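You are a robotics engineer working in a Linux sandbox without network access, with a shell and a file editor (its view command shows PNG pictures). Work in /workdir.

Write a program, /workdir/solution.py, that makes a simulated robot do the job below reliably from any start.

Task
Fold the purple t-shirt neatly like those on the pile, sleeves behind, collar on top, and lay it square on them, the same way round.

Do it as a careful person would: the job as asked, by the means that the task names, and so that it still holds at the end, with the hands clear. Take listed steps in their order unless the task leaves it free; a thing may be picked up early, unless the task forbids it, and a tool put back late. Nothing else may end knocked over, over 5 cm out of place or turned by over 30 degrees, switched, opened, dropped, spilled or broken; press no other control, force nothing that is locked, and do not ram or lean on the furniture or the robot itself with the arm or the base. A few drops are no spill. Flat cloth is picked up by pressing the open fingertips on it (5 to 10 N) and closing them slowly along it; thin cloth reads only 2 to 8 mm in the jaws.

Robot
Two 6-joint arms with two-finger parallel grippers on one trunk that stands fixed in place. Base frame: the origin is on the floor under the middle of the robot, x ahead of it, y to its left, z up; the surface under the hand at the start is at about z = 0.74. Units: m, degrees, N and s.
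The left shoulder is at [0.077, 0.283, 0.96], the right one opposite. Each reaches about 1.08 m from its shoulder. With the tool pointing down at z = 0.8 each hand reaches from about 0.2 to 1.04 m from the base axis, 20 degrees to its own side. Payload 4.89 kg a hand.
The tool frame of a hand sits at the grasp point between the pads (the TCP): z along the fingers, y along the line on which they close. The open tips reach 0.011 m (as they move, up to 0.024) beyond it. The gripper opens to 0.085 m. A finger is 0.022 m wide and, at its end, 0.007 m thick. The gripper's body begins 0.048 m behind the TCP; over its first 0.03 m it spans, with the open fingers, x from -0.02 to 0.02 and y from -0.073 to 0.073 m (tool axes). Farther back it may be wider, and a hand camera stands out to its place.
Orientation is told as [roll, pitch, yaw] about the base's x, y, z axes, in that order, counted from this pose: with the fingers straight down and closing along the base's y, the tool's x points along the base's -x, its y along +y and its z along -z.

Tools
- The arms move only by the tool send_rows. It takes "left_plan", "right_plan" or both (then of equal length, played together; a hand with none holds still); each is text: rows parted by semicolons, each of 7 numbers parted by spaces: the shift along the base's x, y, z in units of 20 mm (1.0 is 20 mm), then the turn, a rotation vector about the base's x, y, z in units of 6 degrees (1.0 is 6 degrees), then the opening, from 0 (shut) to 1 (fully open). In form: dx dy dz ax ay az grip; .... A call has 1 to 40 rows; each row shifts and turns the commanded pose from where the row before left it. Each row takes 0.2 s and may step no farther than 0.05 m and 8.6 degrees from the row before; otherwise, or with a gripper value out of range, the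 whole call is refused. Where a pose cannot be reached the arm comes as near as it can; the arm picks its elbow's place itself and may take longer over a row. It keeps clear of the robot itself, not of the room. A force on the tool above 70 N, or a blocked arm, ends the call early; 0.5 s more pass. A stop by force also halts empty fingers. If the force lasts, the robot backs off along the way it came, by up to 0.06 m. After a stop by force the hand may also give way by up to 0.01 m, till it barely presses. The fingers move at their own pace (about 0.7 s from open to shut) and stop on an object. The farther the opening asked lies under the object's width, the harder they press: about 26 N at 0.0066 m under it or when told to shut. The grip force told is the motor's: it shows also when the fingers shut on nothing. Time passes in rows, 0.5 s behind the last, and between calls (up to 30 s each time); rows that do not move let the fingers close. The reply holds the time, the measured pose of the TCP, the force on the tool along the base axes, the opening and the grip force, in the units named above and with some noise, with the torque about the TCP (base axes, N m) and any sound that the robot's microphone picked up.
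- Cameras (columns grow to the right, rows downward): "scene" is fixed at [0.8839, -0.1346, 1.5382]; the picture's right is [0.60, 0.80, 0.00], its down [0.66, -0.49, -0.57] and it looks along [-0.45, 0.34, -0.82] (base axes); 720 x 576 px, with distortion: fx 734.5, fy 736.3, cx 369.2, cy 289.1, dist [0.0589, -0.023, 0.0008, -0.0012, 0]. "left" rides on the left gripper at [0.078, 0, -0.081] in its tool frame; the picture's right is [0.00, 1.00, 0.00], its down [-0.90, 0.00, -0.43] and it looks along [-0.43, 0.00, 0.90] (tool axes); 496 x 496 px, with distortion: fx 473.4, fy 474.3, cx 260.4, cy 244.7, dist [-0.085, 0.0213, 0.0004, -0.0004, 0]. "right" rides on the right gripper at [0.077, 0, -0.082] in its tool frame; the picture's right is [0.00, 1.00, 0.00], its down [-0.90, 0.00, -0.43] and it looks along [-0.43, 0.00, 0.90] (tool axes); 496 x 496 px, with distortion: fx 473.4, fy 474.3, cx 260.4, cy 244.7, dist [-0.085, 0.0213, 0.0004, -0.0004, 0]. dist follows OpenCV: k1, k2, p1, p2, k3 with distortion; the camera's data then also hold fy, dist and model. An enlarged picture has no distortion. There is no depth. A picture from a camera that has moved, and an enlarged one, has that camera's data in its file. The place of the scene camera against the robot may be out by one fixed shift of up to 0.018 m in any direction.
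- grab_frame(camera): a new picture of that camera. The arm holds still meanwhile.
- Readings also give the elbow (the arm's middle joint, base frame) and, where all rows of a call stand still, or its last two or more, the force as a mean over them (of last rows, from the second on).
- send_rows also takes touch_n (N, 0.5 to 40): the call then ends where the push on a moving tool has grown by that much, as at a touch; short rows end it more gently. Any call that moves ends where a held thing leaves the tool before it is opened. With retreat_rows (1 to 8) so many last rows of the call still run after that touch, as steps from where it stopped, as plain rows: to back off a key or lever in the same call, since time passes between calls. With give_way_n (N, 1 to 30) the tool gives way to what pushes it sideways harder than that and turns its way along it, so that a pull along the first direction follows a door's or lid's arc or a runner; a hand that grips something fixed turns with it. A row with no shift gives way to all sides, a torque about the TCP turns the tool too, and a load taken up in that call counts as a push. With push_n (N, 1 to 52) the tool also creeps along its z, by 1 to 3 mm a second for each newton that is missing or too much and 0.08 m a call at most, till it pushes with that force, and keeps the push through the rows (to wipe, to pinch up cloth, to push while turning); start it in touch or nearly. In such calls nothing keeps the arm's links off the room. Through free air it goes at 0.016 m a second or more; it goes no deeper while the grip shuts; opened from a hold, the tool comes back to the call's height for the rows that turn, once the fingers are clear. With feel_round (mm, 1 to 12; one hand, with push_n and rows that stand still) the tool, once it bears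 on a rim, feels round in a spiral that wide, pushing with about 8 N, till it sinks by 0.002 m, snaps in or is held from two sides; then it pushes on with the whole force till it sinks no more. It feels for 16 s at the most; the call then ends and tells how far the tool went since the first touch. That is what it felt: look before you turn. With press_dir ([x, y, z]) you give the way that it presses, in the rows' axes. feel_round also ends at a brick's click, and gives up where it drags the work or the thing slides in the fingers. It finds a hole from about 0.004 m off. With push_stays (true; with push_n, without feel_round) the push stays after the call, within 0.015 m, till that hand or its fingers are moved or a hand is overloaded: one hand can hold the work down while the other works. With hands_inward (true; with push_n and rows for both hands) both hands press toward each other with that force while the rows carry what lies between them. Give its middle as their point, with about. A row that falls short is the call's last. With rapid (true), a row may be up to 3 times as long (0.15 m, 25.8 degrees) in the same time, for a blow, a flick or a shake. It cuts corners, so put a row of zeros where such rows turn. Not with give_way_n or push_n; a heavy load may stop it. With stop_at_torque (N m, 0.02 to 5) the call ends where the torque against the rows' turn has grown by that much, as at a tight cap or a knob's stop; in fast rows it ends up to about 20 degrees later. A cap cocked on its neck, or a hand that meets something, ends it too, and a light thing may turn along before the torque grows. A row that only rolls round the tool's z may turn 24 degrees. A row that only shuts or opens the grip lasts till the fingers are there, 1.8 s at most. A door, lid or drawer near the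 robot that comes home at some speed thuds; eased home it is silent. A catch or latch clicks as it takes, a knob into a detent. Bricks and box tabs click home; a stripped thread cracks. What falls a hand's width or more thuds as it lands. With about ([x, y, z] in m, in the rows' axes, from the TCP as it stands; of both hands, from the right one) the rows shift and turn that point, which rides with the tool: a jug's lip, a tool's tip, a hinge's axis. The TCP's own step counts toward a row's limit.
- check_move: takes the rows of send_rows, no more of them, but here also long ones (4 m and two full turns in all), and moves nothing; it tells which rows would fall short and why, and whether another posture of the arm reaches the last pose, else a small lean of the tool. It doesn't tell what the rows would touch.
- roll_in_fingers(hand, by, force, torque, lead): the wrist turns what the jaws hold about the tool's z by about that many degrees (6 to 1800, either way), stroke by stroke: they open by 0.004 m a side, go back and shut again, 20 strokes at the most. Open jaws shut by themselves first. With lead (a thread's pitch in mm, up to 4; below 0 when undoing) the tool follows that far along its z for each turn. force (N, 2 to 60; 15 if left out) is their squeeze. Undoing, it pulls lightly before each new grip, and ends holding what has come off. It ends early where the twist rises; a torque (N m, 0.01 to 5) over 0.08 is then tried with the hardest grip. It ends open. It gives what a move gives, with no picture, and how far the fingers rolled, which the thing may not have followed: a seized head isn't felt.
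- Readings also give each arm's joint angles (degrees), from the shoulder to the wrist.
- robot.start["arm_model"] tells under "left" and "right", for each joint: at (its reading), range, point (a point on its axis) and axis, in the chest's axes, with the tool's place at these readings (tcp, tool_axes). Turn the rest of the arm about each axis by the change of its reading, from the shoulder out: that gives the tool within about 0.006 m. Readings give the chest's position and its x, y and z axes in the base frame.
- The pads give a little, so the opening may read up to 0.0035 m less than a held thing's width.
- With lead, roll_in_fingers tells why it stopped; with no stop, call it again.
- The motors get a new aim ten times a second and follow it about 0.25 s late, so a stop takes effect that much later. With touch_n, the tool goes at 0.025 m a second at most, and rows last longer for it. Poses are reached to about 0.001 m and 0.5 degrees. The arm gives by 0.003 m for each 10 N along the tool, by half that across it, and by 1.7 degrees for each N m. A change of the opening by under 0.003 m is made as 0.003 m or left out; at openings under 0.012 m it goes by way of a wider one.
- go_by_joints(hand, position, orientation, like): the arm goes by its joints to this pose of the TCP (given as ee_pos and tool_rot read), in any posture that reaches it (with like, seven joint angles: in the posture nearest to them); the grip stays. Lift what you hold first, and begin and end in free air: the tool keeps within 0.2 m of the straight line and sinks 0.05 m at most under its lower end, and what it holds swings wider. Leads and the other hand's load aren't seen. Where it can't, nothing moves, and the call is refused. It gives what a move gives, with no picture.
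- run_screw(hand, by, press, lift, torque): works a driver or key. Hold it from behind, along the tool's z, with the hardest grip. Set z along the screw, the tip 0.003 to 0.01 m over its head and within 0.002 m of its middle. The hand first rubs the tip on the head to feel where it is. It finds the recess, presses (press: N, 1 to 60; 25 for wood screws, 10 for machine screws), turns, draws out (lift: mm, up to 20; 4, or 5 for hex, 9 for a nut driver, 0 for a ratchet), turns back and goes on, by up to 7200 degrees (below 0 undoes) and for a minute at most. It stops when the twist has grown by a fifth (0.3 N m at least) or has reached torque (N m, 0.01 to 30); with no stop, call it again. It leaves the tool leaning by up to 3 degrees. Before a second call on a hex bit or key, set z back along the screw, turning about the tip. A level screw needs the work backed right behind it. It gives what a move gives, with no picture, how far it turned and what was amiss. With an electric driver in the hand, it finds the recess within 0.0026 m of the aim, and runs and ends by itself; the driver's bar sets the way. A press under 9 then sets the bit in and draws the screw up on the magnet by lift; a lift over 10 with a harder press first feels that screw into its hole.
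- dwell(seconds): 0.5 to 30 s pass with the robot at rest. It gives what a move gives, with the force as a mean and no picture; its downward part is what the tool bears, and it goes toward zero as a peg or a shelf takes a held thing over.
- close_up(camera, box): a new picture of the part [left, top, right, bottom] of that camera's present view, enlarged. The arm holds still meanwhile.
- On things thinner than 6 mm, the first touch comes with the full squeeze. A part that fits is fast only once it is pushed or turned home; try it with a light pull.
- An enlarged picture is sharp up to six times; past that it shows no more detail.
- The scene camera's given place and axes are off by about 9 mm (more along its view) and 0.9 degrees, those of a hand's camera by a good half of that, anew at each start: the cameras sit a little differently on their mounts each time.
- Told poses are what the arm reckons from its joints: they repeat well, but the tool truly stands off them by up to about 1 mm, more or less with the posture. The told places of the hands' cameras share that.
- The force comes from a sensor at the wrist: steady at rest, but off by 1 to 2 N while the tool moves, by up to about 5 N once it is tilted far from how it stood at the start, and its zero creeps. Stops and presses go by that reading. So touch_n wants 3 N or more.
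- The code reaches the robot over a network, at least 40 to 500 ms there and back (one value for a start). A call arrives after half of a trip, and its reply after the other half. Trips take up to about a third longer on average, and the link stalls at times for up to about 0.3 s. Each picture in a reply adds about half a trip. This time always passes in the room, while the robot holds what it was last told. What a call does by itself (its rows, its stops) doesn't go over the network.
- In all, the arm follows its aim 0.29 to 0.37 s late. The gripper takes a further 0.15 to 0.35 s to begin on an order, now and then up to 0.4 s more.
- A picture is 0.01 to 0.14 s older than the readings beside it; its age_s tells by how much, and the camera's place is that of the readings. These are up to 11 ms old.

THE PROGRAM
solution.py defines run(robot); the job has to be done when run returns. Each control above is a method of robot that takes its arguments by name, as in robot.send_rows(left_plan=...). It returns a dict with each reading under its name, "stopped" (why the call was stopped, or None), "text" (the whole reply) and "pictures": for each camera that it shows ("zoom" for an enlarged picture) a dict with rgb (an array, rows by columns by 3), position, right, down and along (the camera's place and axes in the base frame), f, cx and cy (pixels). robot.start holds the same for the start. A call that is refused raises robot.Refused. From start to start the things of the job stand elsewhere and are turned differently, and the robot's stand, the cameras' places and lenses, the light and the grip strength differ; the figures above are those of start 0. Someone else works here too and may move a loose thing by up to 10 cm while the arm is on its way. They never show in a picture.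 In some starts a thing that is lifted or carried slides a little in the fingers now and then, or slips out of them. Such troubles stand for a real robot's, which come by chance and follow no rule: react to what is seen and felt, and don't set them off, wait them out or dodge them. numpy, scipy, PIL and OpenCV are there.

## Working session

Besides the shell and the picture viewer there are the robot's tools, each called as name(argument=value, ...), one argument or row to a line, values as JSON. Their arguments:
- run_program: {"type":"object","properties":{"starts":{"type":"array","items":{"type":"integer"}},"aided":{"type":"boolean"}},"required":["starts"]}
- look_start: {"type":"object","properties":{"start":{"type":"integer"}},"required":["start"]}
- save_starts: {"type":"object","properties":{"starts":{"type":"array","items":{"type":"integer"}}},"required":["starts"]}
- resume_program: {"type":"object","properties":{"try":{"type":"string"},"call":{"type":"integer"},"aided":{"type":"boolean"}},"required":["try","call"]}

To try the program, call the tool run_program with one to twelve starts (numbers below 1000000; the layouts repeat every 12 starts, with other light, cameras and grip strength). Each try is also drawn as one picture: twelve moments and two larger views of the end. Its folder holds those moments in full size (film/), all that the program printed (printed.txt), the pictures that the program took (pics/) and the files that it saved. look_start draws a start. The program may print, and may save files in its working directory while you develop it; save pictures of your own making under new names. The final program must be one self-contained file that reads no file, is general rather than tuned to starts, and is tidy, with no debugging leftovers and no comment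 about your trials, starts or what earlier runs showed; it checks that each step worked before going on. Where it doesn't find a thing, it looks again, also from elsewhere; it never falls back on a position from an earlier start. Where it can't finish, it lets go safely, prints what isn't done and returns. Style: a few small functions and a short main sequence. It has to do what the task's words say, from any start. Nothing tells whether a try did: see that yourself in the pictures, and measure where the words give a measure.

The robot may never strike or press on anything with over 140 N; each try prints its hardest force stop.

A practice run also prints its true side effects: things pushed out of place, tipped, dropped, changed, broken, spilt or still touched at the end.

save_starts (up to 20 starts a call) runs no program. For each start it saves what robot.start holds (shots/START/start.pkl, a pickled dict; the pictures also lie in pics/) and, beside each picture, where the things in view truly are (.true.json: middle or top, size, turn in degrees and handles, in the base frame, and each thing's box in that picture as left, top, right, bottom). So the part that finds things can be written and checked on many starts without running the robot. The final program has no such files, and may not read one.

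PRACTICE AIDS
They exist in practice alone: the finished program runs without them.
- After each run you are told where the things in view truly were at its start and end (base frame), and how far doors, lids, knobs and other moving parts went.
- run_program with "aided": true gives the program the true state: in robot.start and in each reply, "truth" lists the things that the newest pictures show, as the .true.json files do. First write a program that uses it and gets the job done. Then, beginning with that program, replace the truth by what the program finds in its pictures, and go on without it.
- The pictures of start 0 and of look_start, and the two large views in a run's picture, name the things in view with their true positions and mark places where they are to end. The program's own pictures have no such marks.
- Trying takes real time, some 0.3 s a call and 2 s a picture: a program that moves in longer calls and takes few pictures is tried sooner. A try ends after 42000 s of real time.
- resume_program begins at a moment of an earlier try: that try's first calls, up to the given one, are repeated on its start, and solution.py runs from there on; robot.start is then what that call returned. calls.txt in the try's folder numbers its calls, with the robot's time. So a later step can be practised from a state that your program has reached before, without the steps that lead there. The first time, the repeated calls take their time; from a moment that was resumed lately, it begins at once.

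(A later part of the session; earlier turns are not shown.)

View /tmp/a.png

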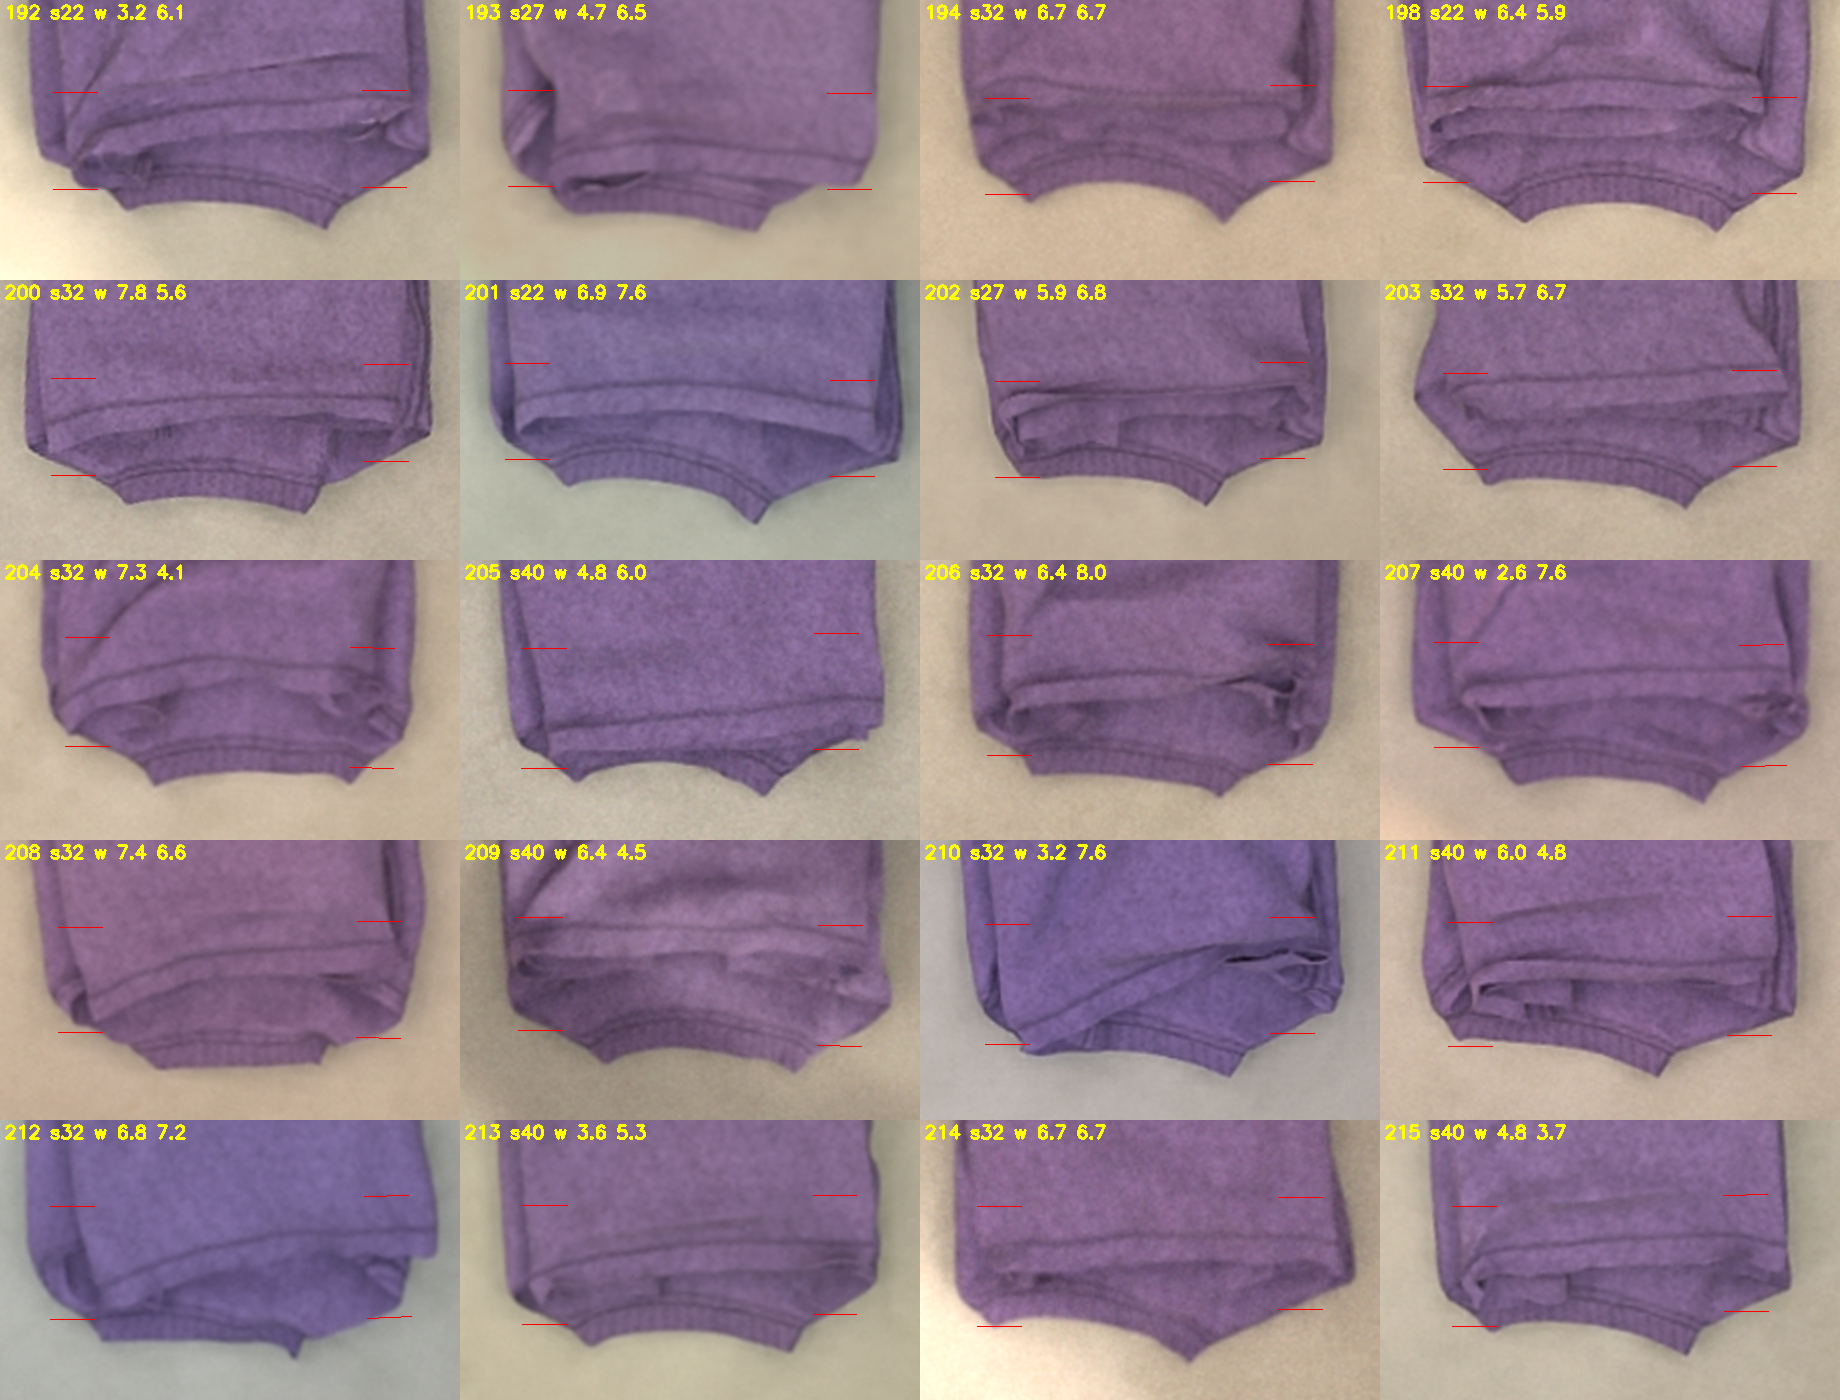

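```bash
cd /workdir/dev; cat build.sh; cat var5.py; cat hooks.py; wc -l p1_motion.py p2_vision.py p3_task.py; cat p1_motion.py
```

```text
#!/bin/sh
# build.sh [extra dev files...]
cd /workdir/dev
{ cat p1_motion.py; printf '\n\n'; cat p2_vision.py p3_task.py; for f in "$@"; do cat $f; done; } > ../solution.py
python3 -m py_compile ../solution.py; rm -rf ../__pycache__


k = K % 12
ROUNDS = 7
SLANTS = [(32, 24), (40, 32, 24)][k % 2]
_note = note
def note(*a):
    _note(*a)
    if a[0] in ("over", "missed"):
        for cam in HANDS: ARMS[0].robot.grab_frame(camera=cam)
def after(arms, table):
    if table.loaded:
        table.cameras.look(table.pile.frame.origin, "right", 0.27, 0.18, 70)
        if k % 3 != 1:
            with suppress(Mishap):
                PREFIX[0] = "pat"
                f = table.pile.frame
                for along in (0.03, -0.01, -0.05):
                    p = pose(f.world((along, 0)), table.pile_top + 0.06, bearing(f.axis), 0.7)
                    arms.move({"right": [p]})
                    arms.move({"right": [raised(p, -0.055)]}, 0.02, touch_n=5)
                arms.move({"right": [raised(p, 0.03)]})
                check_stack(table)
    PREFIX[0] = "re"
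    spread(arms, table)
_alh, FORCED = all_layers_held, []
def all_layers_held(*a):
    ok = _alh(*a)
    if k in (1, 6, 10) and not FORCED:
        FORCED.append(1); return False
    return ok


# ---- dev hooks
import re, os, json, time, traceback
K = int(os.getcwd().split("start")[-1]) if "start" in os.getcwd() else 0
LOG = open("log.txt", "a")
STAGE, PREFIX = ["init"], [""]
def note(*a):
    if a[0] == "spread":
        _, n, lie, view, shirt, hold = a
        a = ("spread", n, "[%s%s]" % ("%.3f %.3f %.3f %d" % (lie.fit, lie.span, np.ptp(lie.frame.local(outline(shirt))[:, 0]), bearing(lie.frame.axis)) if lie else "-", " UP" * bool(face_up(view, shirt))),
             "flat" if hold is None else hold if hold == "drag" else hold.kind + str(round(bearing(hold.run.axis))) + "F" * bool(hold.flips), hold)
    if a[0] not in ("measure", "final", "layers"): STAGE[0] = PREFIX[0] + str(a[0]) + (str(a[1]) if len(a) > 1 and isinstance(a[1], int) else "")
    print("##", re.sub(r"(\.\d{3})\d+", r"\1", " ".join(" ".join(str(x) for x in a).split())).replace("array", "").replace("np.float64", ""), file=LOG, flush=True)
class Spy:
    def __init__(s, robot):
        s.robot, s.start, s.n, s.t0, s.Refused = robot, robot.start, 0, time.time(), robot.Refused
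        s.truth = None; s.st = dict(robot.start)
    def __getattr__(s, name):
        def call(**kw):
            r = getattr(s.robot, name)(**kw); s.n += 1
            if name == "check_move":
                if "fall short" in r["text"]: print(f"[{s.n} check]", re.findall(r"\(row [^;]*", r["text"]), file=LOG, flush=True)
                return r
            s.st.update(r); st = s.st
            if name == "grab_frame":
                cam = kw["camera"]; pic = r["pictures"][cam]; tag = f"v{s.n:03d}_{STAGE[0]}_{cam}"
                t = [t for t in (r.get("truth") or []) if t.get("name") == "purple t-shirt"]
                extra = {"truth": r.get("truth")}
                if cam != "scene":
                    extra.update(hand_pose=ARMS[0].at(cam).tolist(), width=st[cam + "_gripper_width"], error=CAMS[0].error[cam].tolist())
                cv2.imwrite(tag + ".png", pic["rgb"][:, :, ::-1])
                json.dump({**{k: (v.tolist() if hasattr(v, "tolist") else v) for k, v in pic.items() if k != "rgb"}, **extra}, open(tag + ".json", "w"))
                print(f"[{s.n} {tag}]", t and {k: t[0].get(k) for k in ("own_corners", "neck", "lies_open", "top_z")}, file=LOG, flush=True)
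            else:
                n = len((kw.get("left_plan") or kw.get("right_plan") or "").split(";"))
                print(f"[{s.n} {name[:4]}{n} t={st['clock']} real={time.time()-s.t0:.0f}]", *[f"{h[0]}: {np.round(st[h+'_ee_pos'],3).tolist()} {np.round(st[h+'_tool_rot']).astype(int).tolist()} F={st[h+'_wrist_force']} w={st[h+'_gripper_width']}" for h in HANDS if h + "_plan" in kw], r.get("stopped") or "", file=LOG, flush=True)
            return r
        return call
ARMS, CAMS, TABLES = [], [], []
_t = Table.__init__
def _ti(self, c): TABLES.append(self); _t(self, c)
Table.__init__ = _ti
_a, _c, _run = Arms.__init__, Cameras.__init__, run
def _ai(self, robot): _a(self, robot); ARMS.append(self)
def _ci(self, arms): _c(self, arms); CAMS.append(self)
Arms.__init__, Cameras.__init__ = _ai, _ci
def run(robot):
    try:
        _run(Spy(robot))
    except Exception:
        traceback.print_exc(file=LOG); LOG.flush(); print(traceback.format_exc()[-300:])
  145 p1_motion.py
  278 p2_vision.py
  550 p3_task.py
  973 total
"""Spread the loose purple t-shirt, fold it like those on the pile and lay it on them."""
import itertools
from collections import namedtuple
from contextlib import suppress

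import cv2
import numpy as np
from scipy.ndimage import gaussian_filter1d, maximum_filter1d
from scipy.optimize import least_squares
from scipy.spatial.transform import Rotation

HANDS = ("left", "right")
SIDE = {"left": 1, "right": -1}
SHOULDER = {hand: np.array([0.06, 0.42 * SIDE[hand], 0.96]) for hand in HANDS}
UP = np.array([0.0, 0.0, 1.0])
TABLE = 0.74
TIPS = 0.024        # how far nearly shut fingertips reach beyond the TCP
STROKE = 0.085      # opening of the jaws at grip 1
REACH = 0.805       # longest distance from shoulder to wrist that is asked of an arm


class Mishap(Exception):
    """A step did not have the effect that it should have."""


def unit(v):
    return np.asarray(v, float) / np.linalg.norm(v)


def left_of(v):
    return np.array([-v[1], v[0]])


def bearing(v):
    return np.degrees(np.arctan2(v[1], v[0]))


def heading(degrees):
    return np.array([np.cos(np.radians(degrees)), np.sin(np.radians(degrees))])


# ------------------------------------------------------------------ arms

def pose(xy, z, yaw, grip, tilt=(0, 0)):
    """Pose of the fingertips. They lean from straight down toward `tilt`, by its length in degrees."""
    return np.array([xy[0], xy[1], z, yaw, tilt[0], tilt[1], grip], float)


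def turn_of(p):
    return Rotation.from_rotvec([p[5], -p[4], 0], degrees=True) * Rotation.from_euler("z", p[3], degrees=True)


def tcp_of(p):
    return p[:3] + turn_of(p).apply(TIPS * UP)


def raised(p, by):
    return p + [0, 0, by, 0, 0, 0, 0]


def shifted(p, by):
    return p + [*by, 0, 0, 0, 0, 0]


def gripping(p, grip):
    return np.append(p[:6], grip)


def arm_span(hand, p):
    """Distance from the shoulder to the first wrist joint at this pose."""
    fingers = turn_of(p).apply(-UP)
    wrist = tcp_of(p) - 0.242 * fingers - SHOULDER[hand]
    offset = np.degrees(np.arcsin(min(1.0, 0.134 / np.linalg.norm(wrist[:2]))))
    normal = np.append(left_of(heading(bearing(wrist) + SIDE[hand] * offset)), 0)
    wrist -= 0.1 * unit(np.cross(fingers, normal))
    return np.linalg.norm(wrist - normal * (wrist @ normal))


def leaned(hand, p):
    """The pose with the fingers leaning outward as little as it takes to reach it, else the nearest one."""
    p, outward = p.copy(), unit(p[:2] - SHOULDER[hand][:2])
    while arm_span(hand, p) > REACH:
        p += [0, 0, 0, 0, *outward, 0] if p[4:6] @ outward < 58 else [*-0.001 * outward, 0, 0, 0, 0, 0]
    return p


class Arms:
    """Moves the hands through poses and keeps the latest readings."""

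    def __init__(self, robot):
        self.robot, self.readings = robot, dict(robot.start)
        self.grip = dict.fromkeys(HANDS, 1.0)

    def at(self, hand):
        turn = Rotation.from_euler("xyz", self.readings[hand + "_tool_rot"], degrees=True)
        fingers = turn.apply(-UP)
        place = self.readings[hand + "_ee_pos"] + TIPS * fingers
        tilt = fingers[:2] * np.degrees(1 / np.sinc(np.arccos(min(1.0, -fingers[2])) / np.pi))
        p = pose(place, place[2], 0, self.grip[hand], tilt)
        p[3] = (turn_of(p).inv() * turn).as_rotvec(degrees=True)[2]
        return p

    def holds(self, hand):
        return self.grip[hand] == 0 and self.readings[hand + "_gripper_width"] > 0.0008

    def can(self, paths):
        """Whether the hands can go through these poses together without the robot meeting itself."""
        plans = {hand + "_plan": self.plan([self.at(hand)] + [leaned(hand, p) for p in path]) for hand, path in paths.items()}
        with suppress(self.robot.Refused):
            return "fall short" not in self.robot.check_move(**plans)["text"]
        return False

    def move(self, paths, step=0.046, **options):
        """Take the hands together through their lists of poses, each leg in one row or more."""
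        rows = {hand: [self.at(hand)] for hand in paths}
        for leg in zip(*paths.values()):
            legs = {hand: (rows[hand][-1], goal) for hand, goal in zip(paths, leg)}
            count = max(1, *(int(np.ceil(np.linalg.norm(b[:3] - a[:3]) / step)) for a, b in legs.values()))
            for count in range(count, count + 80):
                part = {hand: [leaned(hand, p) for p in np.linspace(a, b, count + 1)[1:]]
                        for hand, (a, b) in legs.items()}
                if all(np.linalg.norm(np.diff([rows[hand][-1]] + part[hand], axis=0)[:, 3:6], axis=1).max() < 8.2
                       for hand in paths):
                    break
            for hand in paths:
                rows[hand] += part[hand]
        for first in range(0, len(rows[hand]) - 1, 40):
            plans = {hand + "_plan": self.plan(rows[hand][first:first + 41]) for hand in paths}
            self.readings.update(self.robot.send_rows(**plans, **options))
            self.grip.update({hand: rows[hand][first:first + 41][-1][6] for hand in paths})
            stopped = self.readings["stopped"]
            if stopped and "as much as was asked" in stopped:
                return
            if stopped:
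                raise Mishap(stopped)
        if any(np.linalg.norm(self.at(hand)[:3] - rows[hand][-1][:3]) > 0.03 for hand in paths):
            raise Mishap("a hand fell short of its goal")

    @staticmethod
    def plan(poses):
        rows = [[*(tcp_of(b) - tcp_of(a)) / 0.02, *(turn_of(b) * turn_of(a).inv()).as_rotvec(degrees=True) / 6, b[6]]
                for a, b in zip(poses, poses[1:])]
        return "; ".join(" ".join(f"{v:.4f}" for v in row) for row in rows)
```

```bash
cd /workdir/dev; cat p3_task.py | sed -n 1,420p
```

```text
# ------------------------------------------------------------------ looking

PARK = {hand: pose((0.42, 0.42 * SIDE[hand]), 1.13, 0, 1) for hand in HANDS}


def view_pose(hand, target, height, back, yaw):
    """The pose from which a hand's camera looks at a place on the table."""
    target = np.append(target, TABLE)
    eye = target + np.append(-back * heading(yaw), height)
    while True:
        sight = target - eye
        tilt = np.degrees(np.arctan(sight[:2] / -sight[2])) - 25.5 * heading(yaw)
        p = pose(eye, eye[2], yaw, 1, tilt)
        p[:3] -= turn_of(p).apply((-0.078, 0, 0.081 + TIPS))
        if arm_span(hand, p) < REACH:
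            return p
        eye = eye + 0.01 * unit(SHOULDER[hand] + (0.2, 0, 0.3) - eye)


class Cameras:
    """Takes pictures with the hand cameras, corrected for the way they sit on their mounts."""

    def __init__(self, arms):
        self.arms, self.error = arms, dict.fromkeys(HANDS, np.zeros(6))

    def grab(self, hand):
        picture = self.arms.robot.grab_frame(camera=hand)["pictures"][hand]
        free = finger_mask(picture, self.arms.at(hand), self.arms.readings[hand + "_gripper_width"])
        return corrected(dict(picture, free=free), self.error[hand])

    def look(self, target, hand=None, height=0.6, back=0.1, yaw=0):
        hand = hand or ("left" if target[1] > -0.08 else "right")
        poses = dict(PARK, **{hand: view_pose(hand, target, height, back, yaw)})
        if hand == "left" and target[1] < -0.08:
            poses["right"] = pose((0.42, target[1] - 0.36), 1.13, 0, 1)
        self.arms.move({name: [p] for name, p in poses.items()})
        return self.grab(hand)

    def calibrate(self, target):
        for hand in HANDS:
            views = ((0.58, 0.05, 0), (0.36, 0.1, 55), (0.33, 0.22, 0), (0.36, 0.1, -55), (0.33, 0, 0))
            error, support = mounting_error([self.look(target, hand, *view) for view in views])
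            if support > 60:
                self.error[hand] = self.error[hand] + error

    def survey(self, pictures, height, ignore=None):
        """A map from these pictures and from more of wherever purple cloth runs out of sight."""
        pictures = list(pictures)
        for _ in range(4):
            view = mosaic(pictures, height)
            cloth = solid(view.purple if ignore is None else view.purple & ~ignore)
            cut = blobs(cloth & grown(~view.seen, 0.004), 0.00003)
            if not cut:
                break
            pictures.append(self.look(points_of(cut[0]).mean(axis=0)))
        return mosaic(pictures, height)


class Table:
    """Knows where the pile and the free work space are, and finds the loose shirt."""

    def __init__(self, cameras):
        self.cameras, self.pile, self.pile_top, self.loaded = cameras, None, TABLE + 0.03, False
        pictures = []
        for targets in ([(0.58, 0.28), (0.58, -0.28)], [(0.8, 0.1), (0.6, 0.55), (0.75, -0.5)]):
            pictures += [cameras.look(target, height=0.68, back=0.16) for target in targets]
            view = cameras.survey(pictures, self.pile_top)
            self.pile = self.pile_in(view)
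            shirt = self.shirt_in(view) if self.pile else None
            if shirt is not None:
                break
        else:
            raise Mishap("the loose shirt and the pile were not both found")
        self.shirt_place = points_of(shirt).mean(axis=0)
        cameras.calibrate(self.shirt_place)
        self.pile_top = self.top_of_pile()[1] or self.pile_top
        self.find_pile()
        view = mosaic([cameras.look(target, height=0.68, back=0.16) for target in [(0.55, 0.28), (0.55, -0.1)]], TABLE)
        self.near = self.shirt_place[0] - table_edge(view, self.shirt_place, (-1, 0))
        self.left = self.shirt_place[1] + table_edge(view, self.shirt_place, (0, 1))

    @staticmethod
    def pile_in(view):
        found = [read_folded(view, flower) for flower in flowers(view, solid(view.purple))]
        pile, fill = max(found, key=lambda item: item[1], default=(None, 0))
        return pile if fill > 0.9 else None

    def pile_mask(self, margin):
        return grown(filled(self.pile.outline()), margin)

    def shirt_in(self, view):
        return next(iter(blobs(solid(view.purple & ~self.pile_mask(0.025)), 0.012)), None)

    def top_of_pile(self):
        """Place and height of the topmost flower at the pile, from two sights of it, and the picture from above."""
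        pictures = [self.cameras.look(self.pile.frame.origin, "right", 0.45, back) for back in (0.22, 0.02)]
        views = [top_view(picture, self.pile_top) for picture in pictures]
        marks = [flowers(view, self.pile_mask(0.08) & solid(view.purple)) for view in views]
        if not all(marks):
            return None, None, pictures[1]
        slopes = [(mark[0] - picture["position"][:2]) / (picture["position"][2] - self.pile_top)
                  for mark, picture in zip(marks, pictures)]
        rise = (marks[0][0] - marks[1][0]) @ (slopes[0] - slopes[1]) / np.sum((slopes[0] - slopes[1]) ** 2)
        return marks[1][0] - rise * slopes[1], self.pile_top + rise, pictures[1]

    def find_pile(self):
        """Measure the pile where it is now."""
        for height in (0.45, 0.65):
            picture = self.cameras.look(self.pile.frame.origin, "right", height, 0.02)
            pile = self.pile_in(top_view(picture, self.pile_top - 0.003))
            if pile:
                self.pile = pile
                return
        raise Mishap("the pile is not to be seen")

    def site(self):
        """Where the hem is to lie when the shirt is spread beside the pile, its collar toward the robot."""
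        x = np.clip(0.82, self.near + 0.475, self.near + 0.57)
        rim = points_of(self.pile_mask(0.05))
        clear = np.max(rim[:, 1] + np.where(rim[:, 0] < x - 0.23, 0.22, HALF_WIDTH))
        return np.array([x, max(clear, min(max(0.04, x - 0.78), self.left - 0.24))])

    def run(self, angle=0):
        """The way along which the shirt is draped: straight ahead to the site, or across the free space."""
        x, y = self.site()
        if angle:
            x, y = max(x, 0.82), min(y, self.left - 0.36)
        back, right = {0: (0.46, 0), 58: (0.435, 0.19), 72: (0.335, 0.23)}[angle]
        return Frame(np.array([x - back, y - right]), heading(angle))

    def find_shirt(self, height=0.005):
        """A map and the shirt's mask in it, which is None if the shirt has been laid on the pile."""
        for target in (self.shirt_place, self.site() + (-0.25, 0.15), self.site() + (-0.25, -0.3), self.pile.frame.origin):
            view = self.cameras.survey([self.cameras.look(target)], TABLE + height, self.pile_mask(0.045))
            shirt = self.shirt_in(view)
            if shirt is not None:
                self.shirt_place = points_of(shirt).mean(axis=0)
                return view, shirt
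        if self.loaded:
            return view, None
        raise Mishap("the shirt is out of sight")


# ------------------------------------------------------------------ handling cloth

OPENING = 0.038     # with which the fingertips are set on thin cloth
HANG = TABLE + 0.45

Grasp = namedtuple("Grasp", "pose sweep")


def grasp_at(hand, xy, yaw, opening=OPENING):
    """Fingertips on the table, leaning and turned as far as the reach needs, but so that both stay level."""
    for turn in sorted(range(-60, 61, 10), key=abs):
        for tilt in sorted(range(-36, 37, 2), key=abs):
            p = pose(xy, TABLE + 0.011 * abs(np.sin(np.radians(tilt))), yaw + turn, opening / STROKE, tilt * heading(yaw + turn))
            if arm_span(hand, raised(p, 0.03)) < REACH:
                return Grasp(p, np.zeros(3))
    raise Mishap("the cloth is out of reach")


def edge_grasp(hand, edge, inward, about_yaw, bite=0.021, opening=OPENING, slant=0):
    """One finger stays on the cloth, `bite` from its edge; the other sweeps the edge up against it."""
    yaw = about_yaw + (bearing(inward) - about_yaw) % 180 - 90
    half, rise = opening / 2 * heading(slant)
    p = grasp_at(hand, edge + (bite - half) * inward, yaw, opening).pose
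    p[4:6] += slant * inward
    return Grasp(raised(p, rise), np.append((half - 0.004) * inward, -rise))


def pinch(arms, grasps):
    """Press the open fingertips on the cloth and close them slowly along it; a hand that misses bites deeper."""
    arms.move({hand: [raised(grasp.pose, 0.06)] for hand, grasp in grasps.items()})
    shares = [0] * 5 + list(np.linspace(0, 1, 8)[1:]) + [1, 1]
    for deeper in (0, 0.5):
        arms.move({hand: [raised(shifted(grasp.pose, deeper * grasp.sweep[:2]), z) for z in (0.03, 0.007)]
                   for hand, grasp in grasps.items()})
        arms.move({hand: [arms.at(hand) + [*share * grasp.sweep, 0.8 * (i % 2), 0, 0, -share * arms.grip[hand]]
                          for i, share in enumerate(shares)] for hand, grasp in grasps.items()}, push_n=7)
        grasps = {hand: grasp for hand, grasp in grasps.items() if not arms.holds(hand)}
        if not grasps:
            return
        note("missed", list(grasps))
        arms.move({hand: [gripping(raised(arms.at(hand), 0.03), grasp.pose[6])] for hand, grasp in grasps.items()})
    raise Mishap("the fingers did not catch the cloth")


def can_follow(arms, grasps, paths):
    return arms.can({hand: [raised(grasp.pose, 0.06), grasp.pose] + paths[hand] for hand, grasp in grasps.items()})


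def check_hold(arms, hands):
    if not all(arms.holds(hand) for hand in hands):
        raise Mishap("the cloth has slipped from the fingers")


def let_go(arms, wipes):
    """Open the hands and wipe the edges that stood in their jaws down flat, along the given ways."""
    check_hold(arms, wipes)
    paths = {}
    for hand, wipe in wipes.items():
        opened = shifted(gripping(arms.at(hand), 0.3), 0.011 * unit(wipe))
        wiped = shifted(opened, wipe)
        paths[hand] = [opened, opened, wiped, raised(wiped, 0.02), raised(wiped, 0.04)]
    arms.move(paths, 0.022)
    with suppress(Mishap):
        arms.move({hand: [raised(arms.at(hand), 0.12)] for hand in wipes})


def open_and_park(arms):
    """Open the hands and take them away, the farther one first, since the other may be under its arm."""
    arms.move({hand: [gripping(raised(arms.at(hand), z), 0.5) for z in (0, 0, 0.02)] for hand in HANDS})
    for hand in sorted(HANDS, key=lambda hand: -arms.at(hand)[0]):
        with suppress(Mishap):
            arms.move({hand: [raised(arms.at(hand), max(0, 0.95 - arms.at(hand)[2])), PARK[hand]]})


def put_down(arms, table):
    """Lay down on the free space whatever hangs from the hands, and take them clear."""
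    held = [hand for hand in HANDS if arms.holds(hand) and arms.at(hand)[2] > TABLE + 0.04]
    places, paths = [arms.at(hand)[:2] for hand in held], {}
    for hand in held:
        here, across = arms.at(hand), SIDE[hand] * np.linalg.norm(places[0] - places[-1]) / 2
        yaw = here[3] - hand_line(places) if len(held) == 2 else 0
        paths[hand] = [raised(here, max(0, HANG - 0.1 - here[2]))]
        paths[hand] += [pose(table.site() + (along, across), z, yaw, 0) for along, z in ((-0.4, HANG), (-0.04, TABLE + 0.03))]
        table.shirt_place = table.site() - (0.22, 0)
    with suppress(Mishap):
        if len(held) == 1:
            free, = set(HANDS) - set(held)
            arms.move({free: [gripping(raised(arms.at(free), z), 0.5) for z in (0, 0.04)] + [PARK[free]]})
        if held:
            arms.move(paths)
    with suppress(Mishap):
        open_and_park(arms)


# ------------------------------------------------------------------ spreading

Hold = namedtuple("Hold", "kind places run flips")


def hand_line(places):
    """By how much the line from the right hand's place to the left one's is turned from the base's y."""
    return (bearing(places[0] - places[1]) + 90) % 360 - 180


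def drape_plan(hold, width=None):
    """The grasps of a hold, and the hands' paths from there: six poses up to where the shirt hangs, three down."""
    run, yaw, gap = hold.run, hand_line(hold.places), np.linalg.norm(hold.places[0] - hold.places[1])
    turn = -90 * np.copysign(1, yaw + bearing(run.axis)) if hold.flips else 0
    stations = [(*run.world((along, 0)), z, bearing(run.axis), width or min(gap, 0.38) - 0.015)
                for along, z in ((0.12, HANG), (0, HANG - 0.015), (0.4, TABLE + 0.036), (0.46, TABLE + 0.011))]
    stations[:1] = np.linspace((*np.mean(hold.places, axis=0), TABLE + 0.1, yaw, gap - 0.005), stations[0], 6)
    grasps = {hand: edge_grasp(hand, place - 0.011 * heading(yaw), heading(yaw), yaw + turn) if hold.flips else grasp_at(hand, place, yaw)
              for hand, place in zip(HANDS, hold.places)}
    return grasps, {hand: [pose((x, y) + SIDE[hand] * apart / 2 * heading(angle + 90), z, angle + turn, 0)
                           for x, y, z, angle, apart in stations] for hand in HANDS}


def can_take(arms, table, hold):
    """Whether the hands can pinch the places of a hold and go through with it."""
    on_table = all(x > table.near + 0.012 and y < table.left - 0.012 for x, y in hold.places)
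    if on_table and abs(hand_line(hold.places)) < 130 and np.linalg.norm(hold.places[0] - hold.places[1]) > 0.16:
        with suppress(Mishap):
            return can_follow(arms, *drape_plan(hold))
    return False


def lay_out(arms, table, hold):
    """Lift the shirt by two places, stretch it between the hands and drape it along a run on the table."""
    grasps, paths = drape_plan(hold)
    pinch(arms, grasps)
    arms.move({hand: path[:6] for hand, path in paths.items()})
    arms.move({hand: path[5:6] for hand, path in drape_plan(hold, 0.4)[1].items()}, touch_n=3)
    check_hold(arms, HANDS)
    width = np.linalg.norm(arms.at("left")[:2] - arms.at("right")[:2]) - 0.002
    arms.move({hand: path[6:] for hand, path in drape_plan(hold, width)[1].items()})
    let_go(arms, {hand: hold.run.world((0.03, 0) if hold.flips else (0.005, 0.03 * SIDE[hand])) - hold.run.origin for hand in HANDS})
    table.shirt_place = hold.run.world((0.25, 0))


def face_up(view, shirt):
    return np.sum(shirt & ~view.purple & ~grown(~shirt, 0.01)) * CELL ** 2 > 0.0008


def holds_on(table, view, shirt, lie, last):
    """Ways to lift the shirt, the most useful first, given the kind of the last hold."""
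    def in_order(places):
        return sorted(places, key=lambda place: -bearing(place + (0.6, 0)))

    rim, up, found = outline(shirt), face_up(view, shirt), []
    if lie:
        hem = lie.hem + [0.011 * (lie.frame.axis - side * left_of(lie.frame.axis)) for side in (1, -1)]
        shoulders = [rim[np.argmin(np.linalg.norm(rim - lie.frame.world((0.4, across)), axis=1))] - 0.022 * lie.frame.axis
                     for across in (0.11, -0.11)]
        found = [Hold("hem", hem[::1 if up else -1], table.run(), up)]
        others = [Hold("shoulders", in_order(shoulders), table.run(angle), False) for angle in (72, 0) if last != "shoulders"]
        found = others + found if last == "hem" else found + others
    elif edge := stitched_edge(view, rim):
        ends = [tip.place + 0.016 * tip.inward for tip in edge]
        found = [Hold("edge", ends[::1 if flips else -1], table.run(), flips) for flips in (up, not up) if last != "edge"]
    pairs = [pair for pair in itertools.combinations(corners(rim), 2) if np.linalg.norm(pair[0].place - pair[1].place) < 0.38]
    pairs.sort(key=lambda pair: 0.001 * (pair[0].angle + pair[1].angle) - np.linalg.norm(pair[0].place - pair[1].place))
    return found + [Hold("tips", in_order([tip.place + 0.021 * tip.inward for tip in pair]), table.run(angle), False)
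                    for pair in pairs for angle in (58, 0)]


def drag_out(arms, table, place, level):
    """Lift the shirt with one hand and drape it on the free space."""
    hand = "left" if place[1] > 0.05 else "right"
    open_and_park(arms)
    grasp = grasp_at(hand, place, 0)
    pinch(arms, {hand: grasp._replace(pose=raised(grasp.pose, level - TABLE))})
    arms.move({hand: [raised(arms.at(hand), 0.1)]})
    put_down(arms, table)


def lies_flat(view, shirt, lie):
    """Whether the shirt lies open on its face, at full length, with its collar toward the robot."""
    length = np.ptp(lie.frame.local(outline(shirt))[:, 0])
    return lie.fit > 0.87 and lie.span > 0.265 and length > 0.424 and lie.frame.axis[0] < -0.96 and not face_up(view, shirt)


def spread(arms, table):
    """Drape the shirt until it lies flat; returns its frame and mask."""
    last, failures = None, 0
    for attempt in range(ROUNDS):
        view, shirt = table.find_shirt()
        try:
            if shirt is None:
                note("offpile", attempt)
                drag_out(arms, table, table.pile.frame.world((0.088 - 0.06 * (failures % 3), 0)), table.pile_top + 0.02)
                continue
            lie = read_lie(view, shirt)
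            if lie and lies_flat(view, shirt, lie):
                note("spread", attempt, lie, view, shirt, None)
                table.loaded = False
                return shirt_frame(shirt, lie.frame), shirt
            holds = (hold for hold in holds_on(table, view, shirt, lie, last) if can_take(arms, table, hold))
            hold = next(itertools.islice(holds, failures // 2, None), None)
            note("spread", attempt, lie, view, shirt, hold or "drag")
            if hold:
                lay_out(arms, table, hold)
            else:
                inner = points_of(shirt & ~grown(~shirt, 0.018))
                drag_out(arms, table, inner[np.argmin(np.linalg.norm(inner - table.site() + (0.25, 0), axis=1))], TABLE + 0.01)
            last, failures = hold and hold.kind, 0
        except Mishap as mishap:
            note("mishap", mishap)
            put_down(arms, table)
            failures += 1
    raise Mishap("the shirt did not come to lie flat")


# ------------------------------------------------------------------ folding

def collar_of(shirt, frame):
    points = points_of(shirt)
    along = frame.local(points)[:, 0]
    return points[along > along.max() - 0.03].mean(axis=0)


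def shirt_frame(shirt, frame):
    """The frame from the middle of the hem through the middles of the body and the collar."""
    points = points_of(shirt)[::3]
    waist = points[abs(frame.local(points)[:, 0] - 0.11) < 0.08].mean(axis=0)
    frame = Frame(waist, unit(collar_of(shirt, frame) - waist))
    return Frame(frame.world((np.percentile(frame.local(points)[:, 0], 0.6), 0)), frame.axis)


def edge_at(local, across, share):
    """Where cloth ends along the shirt (share near 0: the hem's end, near 100: the collar's) at a place across it."""
    along = local[abs(local[:, 1] - across) < 0.011, 0]
    if len(along) < 100:
        raise Mishap("the shirt is folded too narrow")
    return np.percentile(along, share)


def turn_over(arms, grasps, goals, height):
    """Pinch the cloth and carry it over in a low arch to the goals."""
    pinch(arms, grasps)
    paths = {}
    for hand, goal in goals.items():
        start = arms.at(hand)
        way = goal - start[:2]
        end = pose(goal, TABLE + height, start[3], 0, grasps[hand].pose[4:6])
        paths[hand] = [raised(start + (end - start) * (1 - np.cos(turn)) / 2, 0.36 * np.linalg.norm(way) * np.sin(turn))
                       for turn in np.linspace(0, np.pi, 11)[1:]]
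    arms.move(paths)
    let_go(arms, dict.fromkeys(grasps, 0.03 * unit(way)))


def fold_side(arms, frame, shirt, side, half_width):
    """Fold one side with its sleeve onto the back: the left hand takes the hem's corner, the right one the sleeve."""
    rim = frame.local(outline(shirt)) * (1, side)
    inward = -side * left_of(frame.axis)
    edges = {"left": rim[np.argmax(np.where(abs(rim[:, 0] - 0.018) < 0.004, rim[:, 1], -1))],
             "right": rim[np.argmax(rim @ (0.15, 1))] - (0.012, 0)}
    short, slant = {"left": 0.008, "right": 0.02}, {"left": 10 if side < 0 else 0, "right": 0}
    grasps = {hand: edge_grasp(hand, frame.world(edge * (1, side)), inward, 0, slant=slant[hand]) for hand, edge in edges.items()}
    lean = np.clip(1.5 * grasps["left"].pose[4], 0, 34)     # keeps the right wrist under the left forearm
    grasps["right"].pose[[2, 4]] += 0.011 * heading(lean)[1], lean
    goals = {hand: frame.world((edge[0], side * (2 * half_width - edge[1] + short[hand]))) for hand, edge in edges.items()}
    note("side", side, edges, goals, frame)
    turn_over(arms, grasps, goals, 0.016)


def fold_hem(arms, frame, shirt, length):
    """Fold the lower half onto the back of the upper one."""
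    local = frame.local(points_of(shirt))
    top = np.percentile(local[:, 0], 99.9)
    low, high = (np.percentile(local[abs(local[:, 0] - top + below) < 0.02, 1], [99, 1]).mean() for below in (0.39, 0.07))
    grasps, goals = {}, {}
    for hand in HANDS:
        across = -0.068 * SIDE[hand]
        hem = edge_at(local, low + across, 0.7)
        grasps[hand] = edge_grasp(hand, frame.world((hem, low + across)), frame.axis, -90 * SIDE[hand])
```

```bash
cd /workdir/dev; cat p3_task.py | sed -n '420,$p'
```

```text
        grasps[hand] = edge_grasp(hand, frame.world((hem, low + across)), frame.axis, -90 * SIDE[hand])
        goals[hand] = frame.world((2 * (top - length) - hem - 0.035, high + across))
    note("hem", top, low, high, goals, frame)
    turn_over(arms, grasps, goals, 0.022)


def measure(shirt, frame, lengths, widths):
    """The box around the folded shirt, which has to be of about these sizes and to fill it."""
    box, length, width = box_around(points_of(shirt)[::5], frame.axis, 16)
    fill = shirt.sum() * CELL ** 2 / (length * width)
    note("measure", np.round([length, width, fill, bearing(box.axis)], 3), box.local(collar_of(shirt, box)).round(3))
    if not (lengths[0] < length < lengths[1] and widths[0] < width < widths[1] and fill > 0.9):
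        raise Mishap("a fold is not neat")
    return Pile(box, length, width)


def fold(arms, table, frame, shirt):
    """Fold the sides in and the hem up; returns the folded shirt's box and mask."""
    length, width = table.pile.length + 0.018, table.pile.width - 0.001
    for side in (1, -1):
        collar = collar_of(shirt, frame)
        fold_side(arms, frame, shirt, side, width / 2)
        shirt = table.find_shirt(0.008)[1]
        frame = Frame(frame.origin + collar_of(shirt, frame) - collar, frame.axis)
    strip = measure(shirt, frame, (0.39, 0.46), (width - 0.02, width + 0.028))
    fold_hem(arms, strip.frame, shirt, length)
    shirt = table.find_shirt(0.012)[1]
    return measure(shirt, strip.frame, (length - 0.025, length + 0.015), (width - 0.016, width + 0.03)), shirt


# ------------------------------------------------------------------ stacking

def carry_plan(hand, table, folded, shirt, slant, trail):
    """A hand's grasp through all layers at a shoulder, and its path up and onto the pile."""
    box, pile = folded.frame, table.pile.frame
    across = SIDE[hand] * (folded.width / 2 - 0.019)
    edge = edge_at(box.local(points_of(shirt)), -across, 99)
    bite = np.clip(edge - folded.length / 2 + 0.068, 0.042, 0.056)
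    hang = edge - bite + folded.length / 2
    lean = leaned(hand, pose(pile.world((hang - folded.length / 2, across)), table.pile_top + 0.03, 0, 0))[4:6] @ left_of(pile.axis)
    turn = 90 * SIDE[hand] * (1 if abs(lean) > 20 else -1)
    grasp = edge_grasp(hand, box.world((edge, -across)), -box.axis, turn, bite, (bite + 0.006) / heading(slant)[0], slant)
    grasp.pose[[2, 4, 5]] += 0.011 * abs(heading(lean)[1]), *-lean * left_of(box.axis)
    up = [(0.3 * hang, 0.5 * hang), (0.55 * hang, hang + 0.01), (0.7 * hang, hang + 0.085)]
    down = [(-0.02, hang + 0.05, 1), (-0.02, hang, 1), (0.03, hang - 0.02, 1), (0.5 * hang + 0.01, 0.65 * hang + 0.01, 0.5),
            (0.8 * hang + 0.005, 0.3 * hang + 0.015, 0), (hang + 0.008, 0.03, 0)]
    path = [pose(box.world((edge - bite - along, -across)), TABLE + z, grasp.pose[3], 0, -lean * left_of(box.axis)) for along, z in up]
    path += [pose(pile.world((along - folded.length / 2 - 0.009, across)), table.pile_top + z, bearing(pile.axis) + turn, 0,
                  lean * left_of(pile.axis) - share * trail * pile.axis) for along, z, share in down]
    return grasp, path


def carry_plans(arms, table, folded, shirt):
    """The grasps and paths of both hands, with the fingers slanted as far as the robot's own body lets them."""
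    for slant, trail in itertools.product(SLANTS, (0, 32, 42)):
        plans = zip(*(carry_plan(hand, table, folded, shirt, slant, trail) for hand in HANDS))
        grasps, paths = (dict(zip(HANDS, part)) for part in plans)
        if can_follow(arms, grasps, paths):
            note("stack", (slant, trail), grasps)
            return grasps, paths
    raise Mishap("the hands cannot both reach the pile")


def all_layers_held(arms, table, box):
    """With the collar's end lifted, no layer may lie beyond the fingers, and both jaws have to be well filled."""
    for hand in HANDS:
        cloth = Frame(arms.at(hand)[:2], box.axis).local(points_of(top_view(table.cameras.grab(hand), TABLE).purple))
        left_lying = np.sum((abs(cloth[:, 0] - 0.07) < 0.038) & (abs(cloth[:, 1]) < 0.18)) * CELL ** 2
        note("layers", hand, left_lying, arms.readings[hand + "_gripper_width"])
        if left_lying > 0.0002 or arms.readings[hand + "_gripper_width"] < 0.0049:
            return False
    return True


def lift(arms, table, folded, shirt):
    """Take up the collar's end with all its layers, else put it back and try again; returns the hands' paths from there."""
    for _ in range(3):
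        grasps, paths = carry_plans(arms, table, folded, shirt)
        pinch(arms, grasps)
        arms.move({hand: path[:1] for hand, path in paths.items()})
        note("lift")
        if all_layers_held(arms, table, folded.frame):
            return {hand: path[1:] for hand, path in paths.items()}
        arms.move({hand: [pose(grasp.pose[:2] + grasp.sweep[:2] + 0.008 * folded.frame.axis, TABLE + 0.025, grasp.pose[3], 0, paths[hand][0][4:6])]
                   for hand, grasp in grasps.items()}, 0.025)
        let_go(arms, dict.fromkeys(HANDS, 0.06 * folded.frame.axis))
        note("back")
        shirt = table.find_shirt(0.012)[1]
        folded = measure(shirt, folded.frame, (folded.length - 0.02, folded.length + 0.02), (folded.width - 0.015, folded.width + 0.015))
    raise Mishap("the fingers did not take all layers")


def stack(arms, table, folded, shirt):
    """Lift the folded shirt by its shoulders, which turns it face up, and drape it on the pile."""
    table.find_pile()
    paths = lift(arms, table, folded, shirt)
    table.loaded = True
    arms.move({hand: path[:3] for hand, path in paths.items()})
    check_hold(arms, HANDS)
    note("over")
    arms.move({hand: path[3:] for hand, path in paths.items()}, 0.025)
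    let_go(arms, dict.fromkeys(HANDS, 0.06 * table.pile.frame.axis))


def check_stack(table):
    """The shirt has to lie flat on the pile with its print up and in place, and within the pile's outline."""
    note("done")
    flower, top, picture = table.top_of_pile()
    if flower is None:
        raise Mishap("the shirt does not show its front on the pile")
    pile = table.pile
    cloth = max(blobs(solid(top_view(picture, table.pile_top + 0.02).purple), 0.001), key=lambda blob: np.sum(blob & table.pile_mask(0)))
    local, (along, across) = pile.frame.local(points_of(cloth)), pile.frame.local(flower)
    note("final", np.round([along, across, top - table.pile_top], 3), local.min(axis=0).round(3), local.max(axis=0).round(3))
    if not (abs(along + 0.029) < 0.018 and abs(across) < 0.025 and 0.012 < top - table.pile_top < 0.048):
        raise Mishap("the shirt does not lie smooth and square on the pile")
    if np.any(abs(local).max(axis=0) > (pile.length / 2 + 0.03, pile.width / 2 + 0.026)):
        raise Mishap("the shirt hangs over the edge of the pile")


def run(robot):
    arms = Arms(robot)
    table = Table(Cameras(arms))
    note("table", table.pile, table.pile_top, table.near, table.left, table.site())
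    try:
        stack(arms, table, *fold(arms, table, *spread(arms, table)))
        check_stack(table)
    except Mishap as mishap:
        note("mishap", mishap)
        put_down(arms, table)
    after(arms, table)
```

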